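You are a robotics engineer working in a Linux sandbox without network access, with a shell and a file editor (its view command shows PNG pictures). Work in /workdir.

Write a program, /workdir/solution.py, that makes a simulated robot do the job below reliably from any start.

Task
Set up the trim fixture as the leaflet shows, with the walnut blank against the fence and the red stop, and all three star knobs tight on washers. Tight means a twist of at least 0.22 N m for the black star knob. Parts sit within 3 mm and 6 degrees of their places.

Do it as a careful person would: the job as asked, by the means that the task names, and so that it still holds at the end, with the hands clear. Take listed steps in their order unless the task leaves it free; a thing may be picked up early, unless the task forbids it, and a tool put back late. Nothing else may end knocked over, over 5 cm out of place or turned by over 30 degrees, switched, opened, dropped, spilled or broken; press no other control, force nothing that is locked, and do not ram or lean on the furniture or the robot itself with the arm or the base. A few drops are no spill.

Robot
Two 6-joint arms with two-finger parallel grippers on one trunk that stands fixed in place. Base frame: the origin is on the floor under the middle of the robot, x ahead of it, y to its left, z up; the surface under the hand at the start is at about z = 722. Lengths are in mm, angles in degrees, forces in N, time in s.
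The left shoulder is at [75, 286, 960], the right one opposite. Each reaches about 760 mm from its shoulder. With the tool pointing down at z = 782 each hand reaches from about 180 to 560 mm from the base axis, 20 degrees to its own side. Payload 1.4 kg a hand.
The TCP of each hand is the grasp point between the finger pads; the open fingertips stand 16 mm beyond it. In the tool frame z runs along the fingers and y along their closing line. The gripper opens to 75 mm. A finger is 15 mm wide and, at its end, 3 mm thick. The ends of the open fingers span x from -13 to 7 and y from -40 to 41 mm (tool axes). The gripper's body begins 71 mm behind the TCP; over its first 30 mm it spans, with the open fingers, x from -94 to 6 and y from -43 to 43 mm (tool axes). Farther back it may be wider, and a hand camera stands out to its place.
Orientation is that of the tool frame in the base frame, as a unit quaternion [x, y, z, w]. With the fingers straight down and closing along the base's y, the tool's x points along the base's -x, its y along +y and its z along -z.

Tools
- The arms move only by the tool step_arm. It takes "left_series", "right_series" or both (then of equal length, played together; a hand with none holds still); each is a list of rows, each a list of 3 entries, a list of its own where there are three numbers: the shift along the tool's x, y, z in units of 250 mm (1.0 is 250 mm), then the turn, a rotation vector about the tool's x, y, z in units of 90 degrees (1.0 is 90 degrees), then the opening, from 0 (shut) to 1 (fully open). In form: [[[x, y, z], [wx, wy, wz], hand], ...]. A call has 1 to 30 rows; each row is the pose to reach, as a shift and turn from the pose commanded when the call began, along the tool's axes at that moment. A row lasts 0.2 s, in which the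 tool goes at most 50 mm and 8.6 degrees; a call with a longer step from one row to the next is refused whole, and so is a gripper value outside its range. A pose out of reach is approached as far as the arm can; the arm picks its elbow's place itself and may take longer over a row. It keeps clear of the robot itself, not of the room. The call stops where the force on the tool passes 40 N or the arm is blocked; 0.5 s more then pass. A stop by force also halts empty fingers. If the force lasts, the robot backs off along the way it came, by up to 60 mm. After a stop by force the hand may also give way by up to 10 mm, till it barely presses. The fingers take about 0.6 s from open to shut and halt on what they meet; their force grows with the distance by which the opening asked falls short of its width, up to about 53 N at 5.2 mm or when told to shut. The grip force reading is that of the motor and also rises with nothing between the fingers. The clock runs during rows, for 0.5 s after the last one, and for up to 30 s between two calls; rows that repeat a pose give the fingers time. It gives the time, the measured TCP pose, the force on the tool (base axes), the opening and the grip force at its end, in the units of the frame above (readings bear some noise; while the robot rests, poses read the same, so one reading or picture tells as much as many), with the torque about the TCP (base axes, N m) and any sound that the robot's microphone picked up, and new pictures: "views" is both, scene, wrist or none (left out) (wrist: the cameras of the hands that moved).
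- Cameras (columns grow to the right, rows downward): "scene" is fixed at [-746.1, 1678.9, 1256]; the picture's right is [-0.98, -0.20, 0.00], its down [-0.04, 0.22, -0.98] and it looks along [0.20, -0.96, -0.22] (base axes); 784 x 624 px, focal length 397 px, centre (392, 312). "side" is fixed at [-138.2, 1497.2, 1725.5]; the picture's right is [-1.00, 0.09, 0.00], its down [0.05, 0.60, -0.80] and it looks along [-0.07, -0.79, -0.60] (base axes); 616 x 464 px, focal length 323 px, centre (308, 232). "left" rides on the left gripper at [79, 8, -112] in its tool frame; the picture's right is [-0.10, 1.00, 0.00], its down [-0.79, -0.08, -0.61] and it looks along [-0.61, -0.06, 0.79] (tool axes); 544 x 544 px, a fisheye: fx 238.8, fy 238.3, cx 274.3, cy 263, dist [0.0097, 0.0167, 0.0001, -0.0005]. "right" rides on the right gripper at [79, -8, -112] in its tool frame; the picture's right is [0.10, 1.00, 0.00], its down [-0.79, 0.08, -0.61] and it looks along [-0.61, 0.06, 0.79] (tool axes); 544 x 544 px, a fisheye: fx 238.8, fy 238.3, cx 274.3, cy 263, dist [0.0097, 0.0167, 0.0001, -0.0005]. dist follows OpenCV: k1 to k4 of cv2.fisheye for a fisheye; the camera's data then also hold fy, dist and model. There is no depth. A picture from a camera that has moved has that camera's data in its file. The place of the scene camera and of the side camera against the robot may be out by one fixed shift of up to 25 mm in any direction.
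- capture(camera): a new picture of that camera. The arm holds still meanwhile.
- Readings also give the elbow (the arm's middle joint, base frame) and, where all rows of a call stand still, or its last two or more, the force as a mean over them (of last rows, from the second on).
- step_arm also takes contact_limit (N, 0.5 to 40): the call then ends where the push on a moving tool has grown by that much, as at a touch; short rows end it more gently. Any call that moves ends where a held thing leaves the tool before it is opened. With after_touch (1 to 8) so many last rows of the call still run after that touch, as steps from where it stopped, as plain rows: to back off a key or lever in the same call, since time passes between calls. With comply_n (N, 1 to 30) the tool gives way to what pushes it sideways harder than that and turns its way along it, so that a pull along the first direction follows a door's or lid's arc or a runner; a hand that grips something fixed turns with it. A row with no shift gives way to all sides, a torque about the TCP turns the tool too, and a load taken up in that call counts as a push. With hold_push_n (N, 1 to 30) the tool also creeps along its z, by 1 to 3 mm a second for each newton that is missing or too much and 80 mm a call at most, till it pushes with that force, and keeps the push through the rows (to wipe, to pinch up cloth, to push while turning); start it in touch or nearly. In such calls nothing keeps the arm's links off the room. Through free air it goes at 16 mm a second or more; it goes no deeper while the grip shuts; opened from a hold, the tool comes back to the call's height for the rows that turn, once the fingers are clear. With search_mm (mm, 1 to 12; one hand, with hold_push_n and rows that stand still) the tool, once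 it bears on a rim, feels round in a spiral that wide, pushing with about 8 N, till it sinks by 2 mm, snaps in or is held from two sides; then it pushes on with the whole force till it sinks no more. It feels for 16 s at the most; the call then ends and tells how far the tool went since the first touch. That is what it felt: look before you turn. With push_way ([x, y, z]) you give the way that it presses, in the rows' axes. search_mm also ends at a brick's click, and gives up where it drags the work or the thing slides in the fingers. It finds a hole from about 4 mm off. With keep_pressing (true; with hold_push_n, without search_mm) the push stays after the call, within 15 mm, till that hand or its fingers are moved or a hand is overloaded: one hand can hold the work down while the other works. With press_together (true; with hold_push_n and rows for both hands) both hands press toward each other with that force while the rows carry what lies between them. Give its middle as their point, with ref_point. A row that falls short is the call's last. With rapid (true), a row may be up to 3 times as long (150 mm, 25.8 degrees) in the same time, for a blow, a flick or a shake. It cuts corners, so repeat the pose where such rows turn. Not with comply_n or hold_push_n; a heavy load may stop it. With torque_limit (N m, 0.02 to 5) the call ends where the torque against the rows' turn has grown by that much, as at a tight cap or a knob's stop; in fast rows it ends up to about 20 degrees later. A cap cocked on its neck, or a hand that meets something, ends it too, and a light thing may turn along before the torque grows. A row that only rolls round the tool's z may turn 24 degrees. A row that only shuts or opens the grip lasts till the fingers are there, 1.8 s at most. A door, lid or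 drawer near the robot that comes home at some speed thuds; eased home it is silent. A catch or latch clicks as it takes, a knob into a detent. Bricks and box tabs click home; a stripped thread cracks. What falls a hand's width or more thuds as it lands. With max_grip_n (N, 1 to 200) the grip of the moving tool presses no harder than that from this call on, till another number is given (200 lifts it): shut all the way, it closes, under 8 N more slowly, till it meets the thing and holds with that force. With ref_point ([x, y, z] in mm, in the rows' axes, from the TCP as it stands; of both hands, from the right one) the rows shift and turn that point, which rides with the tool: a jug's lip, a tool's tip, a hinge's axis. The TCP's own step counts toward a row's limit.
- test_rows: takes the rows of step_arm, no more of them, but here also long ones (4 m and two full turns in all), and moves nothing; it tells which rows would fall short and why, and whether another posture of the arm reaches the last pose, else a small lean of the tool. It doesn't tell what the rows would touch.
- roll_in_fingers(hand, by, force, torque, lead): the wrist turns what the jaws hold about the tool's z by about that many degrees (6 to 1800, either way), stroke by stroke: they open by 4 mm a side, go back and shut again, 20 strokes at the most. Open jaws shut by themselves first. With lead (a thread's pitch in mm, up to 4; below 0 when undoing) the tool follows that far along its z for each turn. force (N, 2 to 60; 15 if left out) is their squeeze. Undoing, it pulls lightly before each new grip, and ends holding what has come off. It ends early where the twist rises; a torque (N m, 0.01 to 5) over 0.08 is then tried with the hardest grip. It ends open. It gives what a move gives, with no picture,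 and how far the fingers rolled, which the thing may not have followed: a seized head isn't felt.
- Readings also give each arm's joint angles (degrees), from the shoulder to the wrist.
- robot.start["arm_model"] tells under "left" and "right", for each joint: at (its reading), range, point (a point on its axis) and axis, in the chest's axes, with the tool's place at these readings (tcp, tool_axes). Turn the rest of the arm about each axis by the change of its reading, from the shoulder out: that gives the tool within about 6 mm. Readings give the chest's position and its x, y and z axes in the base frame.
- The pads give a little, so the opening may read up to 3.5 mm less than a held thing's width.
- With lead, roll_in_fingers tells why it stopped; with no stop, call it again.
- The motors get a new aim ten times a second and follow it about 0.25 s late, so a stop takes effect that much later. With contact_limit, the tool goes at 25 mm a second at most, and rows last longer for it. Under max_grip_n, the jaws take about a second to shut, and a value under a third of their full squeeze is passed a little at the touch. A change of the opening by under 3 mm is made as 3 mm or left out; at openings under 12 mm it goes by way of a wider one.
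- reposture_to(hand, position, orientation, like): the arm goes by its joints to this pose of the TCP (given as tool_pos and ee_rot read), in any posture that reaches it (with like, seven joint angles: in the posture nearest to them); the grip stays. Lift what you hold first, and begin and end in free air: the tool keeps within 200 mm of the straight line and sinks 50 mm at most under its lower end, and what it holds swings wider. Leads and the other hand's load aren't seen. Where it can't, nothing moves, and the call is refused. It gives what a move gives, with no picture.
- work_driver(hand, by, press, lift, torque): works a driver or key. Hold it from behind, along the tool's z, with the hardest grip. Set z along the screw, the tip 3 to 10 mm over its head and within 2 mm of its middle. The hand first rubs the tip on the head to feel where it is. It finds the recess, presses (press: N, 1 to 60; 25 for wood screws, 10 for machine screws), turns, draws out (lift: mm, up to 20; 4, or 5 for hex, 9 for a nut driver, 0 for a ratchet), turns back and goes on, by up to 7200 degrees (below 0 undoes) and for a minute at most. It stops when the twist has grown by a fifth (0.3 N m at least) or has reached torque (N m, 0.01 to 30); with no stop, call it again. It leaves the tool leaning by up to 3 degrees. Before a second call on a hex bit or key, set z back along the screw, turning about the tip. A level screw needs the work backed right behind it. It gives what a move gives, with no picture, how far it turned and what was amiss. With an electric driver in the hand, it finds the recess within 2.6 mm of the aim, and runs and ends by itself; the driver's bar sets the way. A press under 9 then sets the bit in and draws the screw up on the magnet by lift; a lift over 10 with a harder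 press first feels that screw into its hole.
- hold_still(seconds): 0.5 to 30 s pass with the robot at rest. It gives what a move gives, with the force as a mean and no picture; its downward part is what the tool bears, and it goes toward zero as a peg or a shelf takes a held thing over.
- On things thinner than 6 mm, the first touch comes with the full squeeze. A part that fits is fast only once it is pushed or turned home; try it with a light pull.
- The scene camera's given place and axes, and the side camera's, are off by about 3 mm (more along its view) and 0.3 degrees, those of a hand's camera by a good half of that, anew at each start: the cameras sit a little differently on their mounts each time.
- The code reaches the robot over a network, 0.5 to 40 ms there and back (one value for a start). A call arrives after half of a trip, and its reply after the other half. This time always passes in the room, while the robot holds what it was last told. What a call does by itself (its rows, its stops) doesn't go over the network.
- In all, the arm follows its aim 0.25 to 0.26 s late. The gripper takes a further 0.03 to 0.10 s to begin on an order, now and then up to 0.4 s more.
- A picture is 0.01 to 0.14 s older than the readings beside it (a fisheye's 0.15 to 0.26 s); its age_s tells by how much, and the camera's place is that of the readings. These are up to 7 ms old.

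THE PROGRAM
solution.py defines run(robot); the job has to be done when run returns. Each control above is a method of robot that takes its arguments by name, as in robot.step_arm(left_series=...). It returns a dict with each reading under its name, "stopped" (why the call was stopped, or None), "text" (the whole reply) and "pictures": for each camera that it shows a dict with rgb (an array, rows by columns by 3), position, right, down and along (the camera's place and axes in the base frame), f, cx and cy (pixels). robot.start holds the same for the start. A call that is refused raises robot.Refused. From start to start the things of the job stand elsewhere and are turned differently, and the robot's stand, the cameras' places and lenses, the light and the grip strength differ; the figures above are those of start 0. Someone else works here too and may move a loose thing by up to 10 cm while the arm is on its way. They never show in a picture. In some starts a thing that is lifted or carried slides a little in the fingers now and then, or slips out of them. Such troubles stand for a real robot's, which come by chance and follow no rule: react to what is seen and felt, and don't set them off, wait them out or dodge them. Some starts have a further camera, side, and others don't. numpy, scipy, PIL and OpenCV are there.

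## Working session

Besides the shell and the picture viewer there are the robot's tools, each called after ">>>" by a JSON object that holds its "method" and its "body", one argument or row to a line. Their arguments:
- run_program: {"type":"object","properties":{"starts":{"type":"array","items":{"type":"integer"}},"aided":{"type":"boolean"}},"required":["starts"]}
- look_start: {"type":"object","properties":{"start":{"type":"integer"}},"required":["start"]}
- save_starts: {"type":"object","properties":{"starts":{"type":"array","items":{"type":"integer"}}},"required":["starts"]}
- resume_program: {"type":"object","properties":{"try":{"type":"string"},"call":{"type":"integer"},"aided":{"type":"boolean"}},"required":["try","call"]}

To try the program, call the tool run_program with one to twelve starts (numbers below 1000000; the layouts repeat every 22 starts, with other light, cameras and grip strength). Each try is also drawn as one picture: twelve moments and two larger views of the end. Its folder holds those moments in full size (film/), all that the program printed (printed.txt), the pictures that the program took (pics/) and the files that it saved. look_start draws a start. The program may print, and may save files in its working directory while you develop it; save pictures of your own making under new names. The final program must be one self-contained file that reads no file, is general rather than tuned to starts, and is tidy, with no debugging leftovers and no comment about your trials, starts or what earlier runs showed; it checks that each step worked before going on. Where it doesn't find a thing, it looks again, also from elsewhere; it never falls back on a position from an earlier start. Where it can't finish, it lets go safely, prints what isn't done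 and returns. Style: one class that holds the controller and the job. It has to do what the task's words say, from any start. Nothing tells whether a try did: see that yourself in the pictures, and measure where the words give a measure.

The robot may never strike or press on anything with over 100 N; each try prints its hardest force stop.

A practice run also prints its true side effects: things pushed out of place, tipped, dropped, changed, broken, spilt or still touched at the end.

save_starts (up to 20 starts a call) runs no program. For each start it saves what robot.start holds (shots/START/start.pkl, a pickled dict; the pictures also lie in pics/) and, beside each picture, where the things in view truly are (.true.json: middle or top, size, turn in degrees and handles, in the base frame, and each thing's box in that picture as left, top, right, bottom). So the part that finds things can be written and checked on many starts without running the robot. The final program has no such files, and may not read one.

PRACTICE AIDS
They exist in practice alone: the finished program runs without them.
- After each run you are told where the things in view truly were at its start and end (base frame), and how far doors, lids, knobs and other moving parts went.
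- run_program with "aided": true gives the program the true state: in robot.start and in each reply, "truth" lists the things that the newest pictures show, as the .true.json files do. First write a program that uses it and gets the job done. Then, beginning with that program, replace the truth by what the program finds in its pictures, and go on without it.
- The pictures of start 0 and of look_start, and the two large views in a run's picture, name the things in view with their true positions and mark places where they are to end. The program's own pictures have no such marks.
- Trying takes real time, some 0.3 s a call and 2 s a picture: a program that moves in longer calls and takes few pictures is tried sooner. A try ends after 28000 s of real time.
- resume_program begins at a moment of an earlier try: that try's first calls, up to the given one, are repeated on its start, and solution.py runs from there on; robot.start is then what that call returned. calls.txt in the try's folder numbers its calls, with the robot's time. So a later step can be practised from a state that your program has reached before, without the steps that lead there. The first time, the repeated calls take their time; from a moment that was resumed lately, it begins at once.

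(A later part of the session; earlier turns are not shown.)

```bash
cd /workdir && ls -la . src dev runs && wc -l src/*
```

```text
.:
total 116
drwxr-xr-x  8 agent agent  4096 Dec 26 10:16 .
drwxr-xr-x 22 root  root   4096 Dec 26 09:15 ..
-rw-r--r--  1 agent agent   425 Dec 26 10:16 build.py
drwxr-xr-x  3 agent agent  4096 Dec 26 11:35 dev
-rw-r--r--  1 agent agent  1016 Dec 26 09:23 mont.py
drwxr-xr-x  2 agent agent  4096 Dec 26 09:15 pics
drwxr-xr-x 30 agent agent  4096 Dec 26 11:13 runs
drwxr-xr-x 26 agent agent  4096 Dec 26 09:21 shots
-rw-r--r--  1 agent agent 67238 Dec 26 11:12 solution.py
drwxr-xr-x  2 agent agent  4096 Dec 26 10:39 src
drwxr-xr-x  3 agent agent  4096 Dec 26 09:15 start0
-rw-r--r--  1 agent agent   622 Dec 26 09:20 tab.py

dev:
total 592432
drwxr-xr-x 3 agent agent      4096 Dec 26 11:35 .
drwxr-xr-x 8 agent agent      4096 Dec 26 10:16 ..
-rw-r--r-- 1 agent agent       469 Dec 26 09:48 G.pkl
drwxr-xr-x 2 agent agent      4096 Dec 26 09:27 __pycache__
-rw-r--r-- 1 agent agent       831 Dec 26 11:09 ba.py
-rw-r--r-- 1 agent agent      2453 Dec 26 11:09 ba2.py
-rw-r--r-- 1 agent agent  78241180 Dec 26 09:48 cal0.pkl
-rw-r--r-- 1 agent agent  78241180 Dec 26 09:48 cal5.pkl
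-rw-r--r-- 1 agent agent      1052 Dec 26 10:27 e1.py
-rw-r--r-- 1 agent agent      1874 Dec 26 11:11 e2.py
-rw-r--r-- 1 agent agent      1456 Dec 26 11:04 e3.py
-rw-r--r-- 1 agent agent       808 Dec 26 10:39 ed.py
-rw-r--r-- 1 agent agent      3335 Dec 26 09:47 edges.py
-rw-r--r-- 1 agent agent      1903 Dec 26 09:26 ex.py
-rw-r--r-- 1 agent agent      3636 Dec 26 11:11 harness.py
-rw-r--r-- 1 agent agent      1787 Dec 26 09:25 kin.py
-rwxr-xr-x 1 agent agent       285 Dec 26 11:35 lg.sh
-rw-r--r-- 1 agent agent      1571 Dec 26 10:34 lv.py
-rw-r--r-- 1 agent agent       578 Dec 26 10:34 mv.py
-rw-r--r-- 1 agent agent      2605 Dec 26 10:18 off.py
-rw-r--r-- 1 agent agent      1312 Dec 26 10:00 plot.py
-rw-r--r-- 1 agent agent     61671 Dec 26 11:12 sol.py
-rw-r--r-- 1 agent agent 184686206 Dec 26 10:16 startviews.pkl
-rw-r--r-- 1 agent agent       936 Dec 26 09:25 t1.py
-rw-r--r-- 1 agent agent      2084 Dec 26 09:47 t10.py
-rw-r--r-- 1 agent agent      1094 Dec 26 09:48 t11.py
-rw-r--r-- 1 agent agent       643 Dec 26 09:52 t12.py
-rw-r--r-- 1 agent agent      1030 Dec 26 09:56 t13.py
-rw-r--r-- 1 agent agent       607 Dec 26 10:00 t14.py
-rw-r--r-- 1 agent agent       548 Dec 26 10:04 t15.py
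-rw-r--r-- 1 agent agent       453 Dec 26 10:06 t16.py
-rw-r--r-- 1 agent agent      1310 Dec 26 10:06 t17.py
-rw-r--r-- 1 agent agent      1120 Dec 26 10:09 t18.py
-rw-r--r-- 1 agent agent       488 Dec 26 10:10 t19.py
-rw-r--r-- 1 agent agent       377 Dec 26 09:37 t2.py
-rw-r--r-- 1 agent agent       784 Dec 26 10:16 t20.py
-rw-r--r-- 1 agent agent      2076 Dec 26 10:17 t21.py
-rw-r--r-- 1 agent agent       399 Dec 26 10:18 t22.py
-rw-r--r-- 1 agent agent      1707 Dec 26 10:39 t23.py
-rw-r--r-- 1 agent agent       624 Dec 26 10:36 t24.py
-rw-r--r-- 1 agent agent      3001 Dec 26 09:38 t3.py
-rw-r--r-- 1 agent agent      3816 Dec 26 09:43 t4.py
-rw-r--r-- 1 agent agent       536 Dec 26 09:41 t5.py
-rw-r--r-- 1 agent agent      1912 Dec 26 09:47 t6.py
-rw-r--r-- 1 agent agent      1409 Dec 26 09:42 t7.py
-rw-r--r-- 1 agent agent       575 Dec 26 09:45 t8.py
-rw-r--r-- 1 agent agent      1313 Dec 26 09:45 t9.py
-rw-r--r-- 1 agent agent       816 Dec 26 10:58 tr.py
-rw-r--r-- 1 agent agent       897 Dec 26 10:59 tr2.py
-rw-r--r-- 1 agent agent 265217644 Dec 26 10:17 views.pkl
-rw-r--r-- 1 agent agent      2121 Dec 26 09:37 vis.py

runs:
total 120
drwxr-xr-x 30 agent agent 4096 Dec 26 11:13 .
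drwxr-xr-x  8 agent agent 4096 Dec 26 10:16 ..
drwxr-xr-x  3 agent agent 4096 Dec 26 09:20 002_start1
drwxr-xr-x  4 agent agent 4096 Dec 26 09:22 004_start0
drwxr-xr-x  4 agent agent 4096 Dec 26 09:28 005_start0
drwxr-xr-x  4 agent agent 4096 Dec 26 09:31 006_start0
drwxr-xr-x  4 agent agent 4096 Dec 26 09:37 007_start0
drwxr-xr-x  4 agent agent 4096 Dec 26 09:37 007_start5
drwxr-xr-x  4 agent agent 4096 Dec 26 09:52 008_start5
drwxr-xr-x  4 agent agent 4096 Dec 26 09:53 009_start5
drwxr-xr-x  4 agent agent 4096 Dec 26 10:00 010_start0
drwxr-xr-x  4 agent agent 4096 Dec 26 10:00 010_start12
drwxr-xr-x  4 agent agent 4096 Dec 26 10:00 010_start5
drwxr-xr-x  4 agent agent 4096 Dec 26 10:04 011_start0
drwxr-xr-x  4 agent agent 4096 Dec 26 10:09 012_start0
drwxr-xr-x  4 agent agent 4096 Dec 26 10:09 012_start12
drwxr-xr-x  4 agent agent 4096 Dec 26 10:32 013_start7
drwxr-xr-x  4 agent agent 4096 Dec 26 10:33 013_start9
drwxr-xr-x  4 agent agent 4096 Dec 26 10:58 014_start13
drwxr-xr-x  4 agent agent 4096 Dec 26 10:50 014_start16
drwxr-xr-x  4 agent agent 4096 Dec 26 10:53 014_start3
drwxr-xr-x  4 agent agent 4096 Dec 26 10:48 014_start5
drwxr-xr-x  4 agent agent 4096 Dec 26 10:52 014_start6
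drwxr-xr-x  4 agent agent 4096 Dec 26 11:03 015_start13
drwxr-xr-x  4 agent agent 4096 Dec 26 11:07 016_start13
drwxr-xr-x  4 agent agent 4096 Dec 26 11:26 017_start13
drwxr-xr-x  4 agent agent 4096 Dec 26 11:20 017_start15
drwxr-xr-x  4 agent agent 4096 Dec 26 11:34 017_start16
drwxr-xr-x  4 agent agent 4096 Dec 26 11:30 017_start3
drwxr-xr-x  4 agent agent 4096 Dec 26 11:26 017_start6

src:
total 92
drwxr-xr-x 2 agent agent  4096 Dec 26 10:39 .
drwxr-xr-x 8 agent agent  4096 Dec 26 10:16 ..
-rw-r--r-- 1 agent agent  9612 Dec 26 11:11 00_head.py
-rw-r--r-- 1 agent agent  1790 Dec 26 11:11 10_init.py
-rw-r--r-- 1 agent agent  5316 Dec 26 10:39 20_kin.py
-rw-r--r-- 1 agent agent  7561 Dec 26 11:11 30_motion.py
-rw-r--r-- 1 agent agent 15671 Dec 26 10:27 40_vision.py
-rw-r--r-- 1 agent agent 10259 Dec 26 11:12 50_plan.py
-rw-r--r-- 1 agent agent  1506 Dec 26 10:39 60_handle.py
-rw-r--r-- 1 agent agent  9221 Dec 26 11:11 62_parts.py
-rw-r--r-- 1 agent agent   688 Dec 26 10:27 70_job.py
-rw-r--r-- 1 agent agent    47 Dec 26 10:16 90_run.py
  197 src/00_head.py
   39 src/10_init.py
  102 src/20_kin.py
  140 src/30_motion.py
  264 src/40_vision.py
  159 src/50_plan.py
   38 src/60_handle.py
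  196 src/62_parts.py
   15 src/70_job.py
    3 src/90_run.py
 1153 total
```

```bash
cd /workdir && cat src/00_head.py src/10_init.py src/20_kin.py src/30_motion.py
```

```text
"""Sets up the trim fixture with two soft arms, guided by their hand cameras.

Lengths are in mm, angles in degrees and poses are 4 x 4 matrices. All planning is done in the
frame of the parts board: its origin lies on the table under the board's middle, x points away
from the robot and z up. Where the board stands, and how far each arm is from its readings, is
learnt from the pictures while the job goes on.
"""
from types import SimpleNamespace as Record

import cv2
import numpy as np
from scipy.spatial import ConvexHull
from scipy.spatial.transform import Rotation

X, Y, Z = np.eye(3)
DOWN = np.diag([-1.0, 1.0, -1.0])


def unit(v):
    return v / (np.linalg.norm(v, axis=-1, keepdims=True) + 1e-12)


def turn(vector):
    """Rotation matrices for rotation vectors."""
    vector = np.asarray(vector, float)
    flat = Rotation.from_rotvec(vector.reshape(-1, 3), degrees=True).as_matrix()
    return flat.reshape(vector.shape[:-1] + (3, 3))


def frame(place=(0, 0, 0), rotation=np.eye(3)):
    place, rotation = np.asarray(place, float), np.asarray(rotation, float)
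    pose = np.zeros(np.broadcast_shapes(place.shape[:-1], rotation.shape[:-2]) + (4, 4))
    pose[..., :3, :3], pose[..., :3, 3], pose[..., 3, 3] = rotation, place, 1
    return pose


def carry(pose, points):
    """Points of a frame, as seen from outside it."""
    points = np.asarray(points, float)
    origin = pose[..., :3, 3] if points.ndim == 1 else pose[..., None, :3, 3]
    return points @ np.swapaxes(pose[..., :3, :3], -1, -2) + origin


def nudge(pose, step):
    """The pose shifted by step[:3] and turned about its own origin by step[3:]."""
    step = np.asarray(step, float)
    return frame(pose[..., :3, 3] + step[..., :3], turn(step[..., 3:]) @ pose[..., :3, :3])


def between(start, goal):
    """The step that nudges one pose into another."""
    rotation = goal[..., :3, :3] @ np.swapaxes(start[..., :3, :3], -1, -2)
    vector = Rotation.from_matrix(rotation.reshape(-1, 3, 3)).as_rotvec(degrees=True)
    shift = goal[..., :3, 3] - start[..., :3, 3]
    return np.concatenate([shift, vector.reshape(shift.shape)], -1)


def raised(pose, height):
    return frame((0, 0, height)) @ pose


def spread(*deviations):
    """The covariance of independent errors."""
    return np.diag(np.hstack(deviations).astype(float) ** 2)


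def oblong(x0, x1, y0, y1):
    return np.array([(x0, y0), (x1, y0), (x1, y1), (x0, y1)], float)


def circle(radius, middle=(0, 0), count=24):
    angle = np.arange(count) * 2 * np.pi / count
    return np.c_[np.cos(angle), np.sin(angle)] * np.reshape(radius, (-1, 1)) + middle


def extruded(outline, low, high):
    return np.vstack([np.c_[outline, np.full(len(outline), z)] for z in (low, high)])


def convex(points):
    hull = ConvexHull(points)
    return Record(corners=hull.points[hull.vertices], planes=np.unique(hull.equations.round(6), axis=0))


def shape(prisms, holes=(), pieces=None, **more):
    """A body of upright prisms (outline, low, high) with holes (x, y, radius) and convex pieces."""
    pieces = [convex(extruded(*prism)) for prism in pieces or prisms]
    corners = np.vstack([piece.corners for piece in pieces])
    return Record(prisms=prisms, holes=holes, pieces=pieces, corners=corners,
                  radius=np.linalg.norm(corners, axis=1).max(), **more)


def bar(length, width, height, **more):
    cuts = np.linspace(-length / 2, length / 2, 5)
    sides, ends = (-width / 2, width / 2), (-height / 2, height / 2)
    return shape([(oblong(cuts[0], cuts[-1], *sides), *ends)],
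                 pieces=[(oblong(a, b, *sides), *ends) for a, b in zip(cuts, cuts[1:])], **more)


TABLE_HEIGHT = 722.0
BOARD_TOP, PLATE_TOP, STUD_TOP = 12.0, 28.9, 61.5
PIN_HOLES = [(12.7, 100.1), (12.7, -100.1)]
STUDS = [(-59.4, 80.2), (-59.4, -9.9), (-51.4, -112.2)]
STAR = circle(17.25 + 2.75 * np.cos(np.arange(48) * np.pi / 4), count=48)
COMB = np.array([(-75, 3.5), (62, 3.5), (75, 29.5), (-62, 29.5)])
SHAPES = {
    'board': shape([(oblong(-160, 160, -400, 400), 0, BOARD_TOP)]),
    'plate': shape([(oblong(-104.6, 35, -150, 150), BOARD_TOP, PLATE_TOP)], [(*at, 5.3) for at in PIN_HOLES]),
    'stud': shape([(circle(4), PLATE_TOP, STUD_TOP - 1)]),
    'pin block': shape([(oblong(-13.7, 13.7, -35.7, 35.7), BOARD_TOP, 26)]),
    'washer rail': shape([(oblong(-74.8, 74.8, -4, 4), BOARD_TOP, 20)]),
    'pin': shape([(circle(5), -24.6, 24.6)], mass=0.033),
    'fence': bar(280, 30, 30, holes=[(100, 0, 5.3), (-100, 0, 5.3)], mass=0.17),
    'stop': shape([(oblong(-22, 22, -35, 35), -8, 8)], [(0, -13, 4.4)], mass=0.05),
    'blank': bar(220, 12, 20, mass=0.035),
    'featherboard': shape([(np.vstack([oblong(-75, 75, -29.5, 3.5)[:3], COMB[[1, 2, 3, 0]]]), -8, 8)],
                          [(45, -14.6, 4.6), (-45, -14.6, 4.6)],
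                          [(oblong(-75, 75, -29.5, 3.5), -8, 8), (COMB, -8, 8)], mass=0.12),
    'washer': shape([(circle(12), -1.5, 1.5)], [(0, 0, 4.5)], mass=0.009),
    'knob': shape([(circle(9.5), -12, -1), (STAR, -1, 12)], [(0, 0, 4)],
                  [(circle(9.5), -12, -1), (STAR[4::8], -1, 12)]
                  + [(STAR[(np.r_[-3:4, 21:28] + first) % 48], -1, 12) for first in (0, 8, 16)], mass=0.025),
}
FIXED = [('board', (0, 0)), ('plate', (0, 0)), ('pin block', (-85, -345)), ('washer rail', (-30, -262))]
FIXED += [('stud', at) for at in STUDS]

LEAFLET_FOOT = 172
RELIEF_MIDDLE = np.array([450, 700])


def resting(kind, *tilts):
    """The poses in which a part lies on the level z = 0 after these turns."""
    rotations = turn(np.array(tilts, float))
    return [frame((0, 0, -(SHAPES[kind].corners @ rotation[2]).min()), rotation) for rotation in rotations]


ROUND = ('pin', 'washer', 'knob')
HALF_TURNS = turn(180 * np.vstack([np.zeros(3), Y, X, Z]))
ROUND_TURNS = (turn(np.arange(0, 180, 15)[:, None] * Z)[:, None] @ HALF_TURNS).reshape(-1, 3, 3)
EQUAL_TURNS = {'pin': ROUND_TURNS, 'washer': ROUND_TURNS, 'knob': turn(np.arange(0, 360, 60)[:, None] * Z),
               'fence': HALF_TURNS, 'blank': HALF_TURNS, 'stop': HALF_TURNS[:2], 'featherboard': HALF_TURNS[:1]}
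RESTS = {'pin': resting('pin', 0 * X, 90 * Y), 'washer': resting('washer', 0 * X),
         'knob': resting('knob', 0 * X, 53 * X, 90 * X, 180 * X), 'fence': resting('fence', 0 * X, 90 * X),
         'blank': resting('blank', 0 * X, 90 * X), 'stop': resting('stop', 0 * X),
         'featherboard': resting('featherboard', 0 * X)}

# Grips: the turn of the closing line from the part's y, the width, the point held, and a cost.
GRIPS = {'pin': [(0, 10, (0, 0, 15), 0)],
         'washer': [(0, 24, (0, 0, 0), 0)],
         'knob': [(0, 35, (0, 0, 5.5), 0), (90, 40, (0, 0, 5.5), 0.5)],
         'fence': [(0, 30, (x, 0, 2), (x / 35) ** 2) for x in range(-60, 61, 15)],
         'blank': [(0, 12, (x, 0, 1), (x / 60) ** 2) for x in range(-80, 81, 20)],
         'stop': [(90, 44, (0, y, 2), (y / 30) ** 2) for y in (-12, 0, 12)] + [(0, 70, (0, 0, 2), 3)],
         'featherboard': [(0, 59, (x, 0, 2), (x / 30) ** 2) for x in range(-45, 46, 15)]}
# Where on the pads that point may lie: tool x and z, and a cost.
PADS = {'pin': [(-1, 5, 0)], 'washer': [(0, 11.5, 0), (0, 14.3, 1), (4, 14.5, 1.5), (-5, 14.5, 1.5)],
        'knob': [(-0.5, 9, 0), (0, 12.5, 0.7)], 'fence': [(-2, 3, 0)], 'blank': [(-1, 8, 0)],
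        'stop': [(-0.5, 9, 0), (0, 11, 0.3)], 'featherboard': [(-0.5, 9, 0), (0, 11, 0.3)]}

# Colours, as soft bounds on sums of log(R/B), log(R/G) and log brightness against the board's grey.
TINTS = {'stop': [((0, 1, 0), 0.42, 9, 0.1), ((-0.6, 1, 0), 0.05, 9, 0.05)],
         'featherboard': [((1, 0, 0), 0.8, 9, 0.15), ((-0.09, 1, 0), -9, 0.165, 0.025)],
         'fence': [((1, 0, 0), 0.44, 0.95, 0.04), ((-0.39, 1, 0), -0.06, 0.05, 0.02), ((1.5, 0, 1), 0.5, 9, 0.12)],
         'blank': [((1, 0, 0), 0.25, 1.4, 0.08), ((-0.3, 1, 0), 0.075, 0.3, 0.02), ((1.2, 0, 1), -9, 0.55, 0.1)],
         'pin': [((1, 0, 0), 0.8, 9, 0.1), ((-0.09, 1, 0), 0.09, 0.45, 0.03), ((0, 0, 1), -1.3, 9, 0.2)],
         'knob': [((0, 0, 1), -9, -0.5, 0.15), ((1, 0, 0), -9, 0.4, 0.1)]}

# How a part goes on: its heights over the seat where it enters and where it is let go,
# and how many mm a degree of its turn matters.
FITS = {'pin': (12, 0, 0.02), 'fence': (38, 2, 1.8), 'stop': (33, 2, 0.5), 'blank': (0, 0, 0.7),
        'featherboard': (33, 19, 0.9), 'washer': (17, 5, 0.02), 'knob': (14, 14, 0.02)}
JAW_ROOM = 6
GRIP_FORCE = 200
CARRY_COST = 3
RELAY_COST = {'pin': 6}

# Cuts through a finger, from its tip back: tool z, the span in x, and the span in y from its pad.
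FINGER = [(16, -8, 7, 0, 3), (-12, -36, 8, 0, 5), (-55, -84, 11, 0, 23), (-71, -95, 11, 0, 24)]
HAND = [(oblong(-94, 8, -44, 44), -101, -68), (circle(30, (-44, 0), 12), -215, -101),
        (oblong(-150, -70, -32, 32), -220, -150)]
CAMERA_BODY = (oblong(74, 110, -26, 26), -140, -104)

JOINTS = [0, 1, 3, 4, 5, 6]
STIFFNESS = np.radians([80, 80, 80, 10, 10, 10])
FRICTION = np.array([0.45, 1.4, 0.8, 0.85, 0.8, 0.75])
PULSE_START = np.array([0.62, 1.8, 1.05, 0.95, 1.0, 0.88])
PULSE_GAIN = np.array([0.8, 0.9, 0.9, 0.65, 0.7, 0.75])
PULSE_EFFORT = np.array([0.2, 0.35, 0.35, 0.02, 0.02, 0.02])
JOINT_SETS = np.arange(1, 64)[:, None] >> np.arange(6) & 1

# An arm's hidden errors, where they lie in its estimate, and how large they may be.
OFFSET, SAG, SCALE, STAND, MOUNT, LOCAL = (slice(start, start + 6) for start in range(0, 36, 6))
LOCAL_ERROR = spread([0.8] * 3, [0.25] * 3)
HIDDEN_ERROR = spread([2.0] * 6, [0, 0.15, 0.25, 0.6, 0.6, 0.6], [0.5] * 6, [25, 25, 6, 0.4, 0.4, 2],
                      [1.3] * 3, [0.15] * 3, np.sqrt(np.diag(LOCAL_ERROR)))


class Mishap(Exception):
    """A step did not go as it should."""


class TrimFixture:
    """The controller of both arms and the job that they do."""

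    def __init__(self, robot):
        self.robot = robot
        self.reply = robot.start
        self.random = np.random.default_rng(0)
        self.arms = [self.new_arm(name) for name in ('left', 'right')]
        self.fixed = [self.new_thing(kind, frame((*at, 0))) for kind, at in FIXED]
        self.parts = []
        self.hand_clouds = {}

    def new_arm(self, name):
        start = self.robot.start
        model = start['arm_model'][name]
        chest = frame(start['chest position'], np.transpose(start['chest axes']))
        home = frame(model['tcp'], Rotation.from_matrix(np.transpose(model['tool_axes'])).as_matrix())
        arm = Record(name=name, side=1 if name == 'left' else -1, home=chest @ home,
                     at=np.array(model['at'])[JOINTS], limits=np.array(model['range'])[JOINTS].T,
                     points=carry(chest, np.array(model['point'])[JOINTS]),
                     axes=unit(np.array(model['axis'])[JOINTS] @ chest[:3, :3].T),
                     stand=frame(), hidden=np.zeros(36), doubt=HIDDEN_ERROR.copy(),
                     pulse=np.tile(PULSE_START, (2, 1)), opening=75.0, held=None)
        self.read(arm)
        arm.seen_at = arm.joints
        arm.aim = self.forward(arm, arm.joints).pose
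        picture = start['pictures'][name]
        axes = np.transpose([picture['right'], picture['down'], picture['along']])
        arm.mount = np.linalg.inv(arm.aim) @ frame(picture['position'], Rotation.from_matrix(axes).as_matrix())
        return arm

    @staticmethod
    def new_thing(kind, pose):
        return Record(kind=kind, shape=SHAPES[kind], pose=pose, placed=False)

    # Kinematics

    @staticmethod
    def forward(arm, joints, stand=frame()):
        """The tool's pose and Jacobian and the joints' points and axes, for any stack of angles."""
        steps = turn((joints - arm.at)[..., None] * arm.axes)
        links = frame(arm.points - (steps @ arm.points[..., None])[..., 0], steps)
        chain, points, axes = stand, [], []
        for index in range(6):
            chain = chain @ links[..., index, :, :]
            points.append(carry(chain, arm.points[index]))
            axes.append(chain[..., :3, :3] @ arm.axes[index])
        pose, points, axes = chain @ arm.home, np.stack(points, -2), np.stack(axes, -2)
        sweep = np.radians(np.cross(axes, pose[..., None, :3, 3] - points))
        return Record(pose=pose, points=points, axes=axes,
                      jacobian=np.swapaxes(np.concatenate([sweep, axes], -1), -1, -2))

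    @staticmethod
    def torques(state, place, force, first=6):
        """What a force at a place asks of the first so many joints, in N m."""
        moments = np.cross(place[..., None, :] - state.points, force) / 1000
        return (moments * state.axes).sum(-1) * (np.arange(6) < first)

    def bending(self, arm, joints):
        """How far the true joint angles lie from their readings, and the terms that make that up."""
        state = self.forward(arm, joints)
        points = np.moveaxis(state.points, -2, 0)
        masses = [(1.0, (points[1] + points[2]) / 2, 2), (0.9, (points[2] + points[3]) / 2, 3),
                  (0.5, points[4], 5), (0.8, carry(state.pose, (-44, 0, -100)), 6)]
        load = sum(self.torques(state, place, -9.81 * mass * Z, first) for mass, place, first in masses)
        travel = (joints - (0, 50, 65, 55, 90, 0)) / 60
        return arm.hidden[OFFSET] + arm.hidden[SAG] * load + arm.hidden[SCALE] * travel, load, travel

    def state(self, arm, joints=None):
        """Where the arm truly is on the board at these readings, as far as that is known."""
        joints = arm.joints if joints is None else joints
        state = self.forward(arm, joints + self.bending(arm, joints)[0], self.stand(arm))
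        state.pose = nudge(state.pose, arm.hidden[LOCAL])
        return state

    @staticmethod
    def stand(arm):
        return nudge(arm.stand, arm.hidden[STAND])

    def tool(self, arm):
        return self.state(arm).pose

    def camera(self, arm):
        return self.tool(arm) @ nudge(arm.mount, arm.hidden[MOUNT])

    def inverse(self, arm, poses, near=None):
        """The readings that bring the tool to these poses, and how many degrees of room they leave."""
        stand, poses = self.stand(arm), nudge(poses, -arm.hidden[LOCAL])
        if near is None:
            local = np.linalg.inv(stand) @ poses
            wrist = carry(local, (-44, 0, -160)) - arm.points[0]
            bearing = np.degrees(np.arctan2(wrist[..., 1], wrist[..., 0]))
            heading = np.degrees(np.arctan2(-local[..., 0, 1], local[..., 1, 1])) * -1
            near = np.zeros(poses.shape[:-2] + (6,)) + (0, 55, 70, 55, 90, 0)
            near[..., 0], near[..., 5] = -bearing, (heading - bearing + 180) % 360 - 180
        joints = np.array(np.broadcast_to(near, poses.shape[:-2] + (6,)))
        low, high = arm.limits + self.bending(arm, arm.joints)[0]
        low[2] = 28
        weights = np.array([1, 1, 1, 4, 4, 4])
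        for _ in range(14):
            state = self.forward(arm, joints, stand)
            error = between(state.pose, poses) * weights
            if np.abs(error).max() < 0.01:
                break
            slope = state.jacobian * weights[:, None]
            back = np.swapaxes(slope, -1, -2)
            step = np.linalg.solve(back @ slope + 0.003 * np.eye(6), back @ error[..., None])[..., 0]
            joints = np.clip(joints + step / np.maximum(1, np.abs(step).max(-1, keepdims=True) / 25), low, high)
        room = np.minimum(joints - low, high - joints)
        room = np.minimum(room.min(-1), np.maximum(room[..., 2] - 7, 0))
        room = np.where(np.abs(error).max(-1) < 0.3, room, -1)
        return joints - self.bending(arm, joints - self.bending(arm, joints)[0])[0], room

    def camera_slope(self, arm):
        """How the camera's pose changes with each of the arm's hidden errors."""
        state, stand, camera = self.state(arm), self.stand(arm), self.camera(arm)
        _, load, travel = self.bending(arm, arm.joints)

        def about(pivot, axes):
            lever = np.radians(np.cross(axes.T, camera[:3, 3] - pivot).T)
            return np.block([[axes, lever], [np.zeros((3, 3)), axes]])

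        at_tool = about(state.pose[:3, 3], np.eye(3))
        by_joint = at_tool @ state.jacobian
        return np.hstack([by_joint, by_joint * load, by_joint * travel, about(stand[:3, 3], np.eye(3)),
                          about(camera[:3, 3], state.pose[:3, :3]), at_tool])

    @staticmethod
    def forget(arm):
        """Lets the local part of the arm's error fade with the way gone since its last picture."""
        kept = np.ones(36)
        kept[LOCAL] = 0.9 * np.exp(-np.abs(arm.joints - arm.seen_at).max() / 30)
        arm.hidden = arm.hidden * kept
        arm.doubt = arm.doubt * np.outer(kept, kept)
        arm.doubt[LOCAL, LOCAL] += LOCAL_ERROR * (1 - kept[-1] ** 2)
        arm.seen_at = arm.joints

    # Motion

    def read(self, arm):
        """Takes the arm's readings from the last reply; the tool's place sharpens its rounded angles."""
        joints = np.array(self.reply[arm.name + '_joint angles'], float)[JOINTS]
        state = self.forward(arm, joints)
        slope = state.jacobian[:3]
        miss = self.reply[arm.name + '_tool_pos'] - state.pose[:3, 3]
        arm.joints = joints + slope.T @ np.linalg.solve(slope @ slope.T + 6 * np.eye(3), miss)
        arm.width = self.reply[arm.name + '_width']
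        arm.force = np.array(self.reply[arm.name + '_contact_force'])

    def take_aim(self, arm, joints):
        """Sends the arm to an absolute aim, so that the program knows what the motors were told."""
        arm.aim = self.forward(arm, joints).pose
        self.robot.reposture_to(hand=arm.name, position=arm.aim[:3, 3].tolist(),
                                orientation=Rotation.from_matrix(arm.aim[:3, :3]).as_quat().tolist())
        self.reply = self.robot.hold_still(seconds=0.5)
        self.read(arm)

    def play(self, arm, rows, **options):
        """Plays rows of joint aims, with what the held part weighs made up for."""
        rows = np.array(rows)
        if arm.held:
            rows -= self.torques(self.state(arm), arm.held.pose[:3, 3], -9.81 * arm.held.shape.mass * Z) / STIFFNESS
        aims = self.forward(arm, np.clip(rows, arm.limits[0] + 0.3, arm.limits[1] - 0.3)).pose
        for first in range(0, len(aims), 30):
            self.send(arm, aims[first:first + 30], **options)

    def send(self, arm, aims, views='none', **options):
        steps = between(frame(), np.linalg.inv(arm.aim) @ np.array(aims))
        series = [[(step[:3] / 250).tolist(), (step[3:] / 90).tolist(), arm.opening / 75] for step in steps]
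        self.reply = self.robot.step_arm(**{arm.name + '_series': series}, views=views, rapid=True, **options)
        arm.aim = aims[-1]
        self.read(arm)
        if arm.held:
            arm.held.pose = self.camera(arm) @ arm.grasp
        if self.reply['stopped']:
            reason = self.reply['stopped']
            self.take_aim(arm, arm.joints - (0, 2, 0, 0, 0, 0))
            raise Mishap(f'the {arm.name} arm was stopped: {reason}')

    def rows_along(self, arm, waypoints, speed):
        """Rows through joint waypoints that start and end gently and lead each joint by its friction."""
        waypoints = np.array(waypoints)
        poses = self.forward(arm, waypoints).pose
        lengths = np.maximum(np.linalg.norm(np.diff(poses[:, :3, 3], axis=0), axis=1),
                             np.abs(np.diff(waypoints, axis=0)).max(1) * 4) + 1e-6
        along = np.r_[0, np.cumsum(lengths)]
        phase = np.linspace(0, 1, int(along[-1] / speed) + 4)
        eased = along[-1] * (phase - 0.7 * np.sin(2 * np.pi * phase) / (2 * np.pi))
        rows = np.transpose([np.interp(eased, along, column) for column in waypoints.T])
        half = (len(rows) + 1) // 2
        ways = np.array([rows[min(index + 2, len(rows) - 1)] - rows[max(index - half // 2 - 2, 0)]
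                         for index in range(len(rows))])
        whole = waypoints[-1] - waypoints[0]
        ways = np.where(np.abs(ways) > 0.15, ways, whole * (np.abs(whole) > 0.15))
        return list(rows + np.sign(ways) * FRICTION)

    def follow(self, arm, *legs):
        """Moves through legs of (joint waypoints, mm a row) and leaves the motors slack at the end."""
        rows, joints = [], arm.joints
        for waypoints, speed in legs:
            rows += self.rows_along(arm, [joints, *waypoints], speed)
            joints = waypoints[-1]
        self.play(arm, rows + [rows[-1]] * 2 + [joints])

    def line(self, arm, goal, start=None, near=None):
        """Joint waypoints on a straight line, as far as the arm reaches along it."""
        start = self.tool(arm) if start is None else start
        poses = nudge(start, between(start, goal) * np.linspace(0.2, 1, 5)[:, None])
        joints, room = self.inverse(arm, poses, arm.joints if near is None else near)
        return joints if room.min() >= 0 else joints[:max(1, np.argmax(room < 0))]

    def slide(self, arm, goal, speed=12):
        self.follow(arm, (self.line(arm, goal), speed))

    def travel(self, arm, goal):
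        """Goes to these joint angles over everything on the table."""
        ground = self.relief(12, [arm.held])
        points = np.vstack([self.hand_points(arm.opening), self.held_points(arm)])
        phase = np.linspace(0, 1, 21)[1:, None]
        for arch in (0, 4, 8, 14, 22, 32):
            path = arm.joints + (goal - arm.joints) * np.clip(phase * 1.25 - 0.125, 0, 1)
            path[:, 1] -= arch * np.minimum(1, 10 * np.minimum(phase, 1 - phase))[:, 0]
            gaps = self.clearance(ground, self.state(arm, np.vstack([arm.joints, path])).pose, points)
            distance = np.abs(goal - arm.joints).max()
            if gaps[2:-2].min() > min(30, min(gaps[0], gaps[-1]) - 2 + distance):
                break
        self.follow(arm, (path, 45))

    def pulse(self, arm, error, point, spin=0.5, height=0.5):
        """Corrects a small error of a point that rides with the tool, by one kick of the joints.

        The wrist's joints take fine steps and the large ones coarse steps, so those join in only where it pays.
        """
        state = self.state(arm)
        slope = state.jacobian.copy()
        slope[:3] += np.radians(np.cross(slope[3:].T, point - state.pose[:3, 3]).T)
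        weights = np.array([1, 1, height, 0.6, 0.6, spin])
        slopes, error = slope * weights[:, None] * JOINT_SETS[:, None], error * weights
        back = np.swapaxes(slopes, 1, 2)
        steps = np.linalg.solve(back @ slopes + 0.02 * np.eye(6), back @ error[:, None])
        best = np.argmin((((slopes @ steps)[..., 0] - error) ** 2).sum(1) + JOINT_SETS @ PULSE_EFFORT)
        step, used = steps[best, :, 0], JOINT_SETS[best]
        start, way, size = arm.joints, np.sign(step) * used, np.abs(step)
        if size.max() > 2.5:
            self.follow(arm, ([start + step], 10))
            return
        row, column = (way > 0).astype(int), np.arange(6)
        kick = start + way * (arm.pulse[row, column] + size + (1 / PULSE_GAIN - 1) * np.minimum(size, 0.8))
        self.play(arm, [start, kick, kick, start + step])
        gone = (arm.joints - start) * way
        short = np.where(gone < 0.03, np.maximum(size, 0.2), size - gone)
        learnt = arm.pulse[row, column] + 0.5 * np.clip(short, -0.5, 0.5) * used
        arm.pulse[row, column] = np.clip(learnt, 0.5 * PULSE_START, 2 * PULSE_START)

    def settle(self, arm, goal, across=1.0, upright=1.5, tries=5):
        """Brings the tool to a pose close by, going by the readings."""
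        for _ in range(tries):
            tool = self.tool(arm)
            error = between(tool, goal)
            if np.hypot(*error[:2]) < across and abs(error[2]) < upright and np.abs(error[3:]).max() < 1.2:
                break
            self.pulse(arm, error, tool[:3, 3], height=across / upright)

    def grip(self, arm, opening, force=200):
        arm.opening = float(np.clip(opening, 0, 75))
        self.send(arm, [arm.aim] * 5, max_grip_n=force)

    def look(self, arm):
        """Takes a picture with the arm at rest and finds the camera in it."""
        self.send(arm, [arm.aim], views='wrist')
        self.forget(arm)
        view = self.new_view(arm, self.reply['pictures'][arm.name])
        self.locate(view)
        if arm.held:
            arm.held.pose = self.camera(arm) @ arm.grasp
        return view
```

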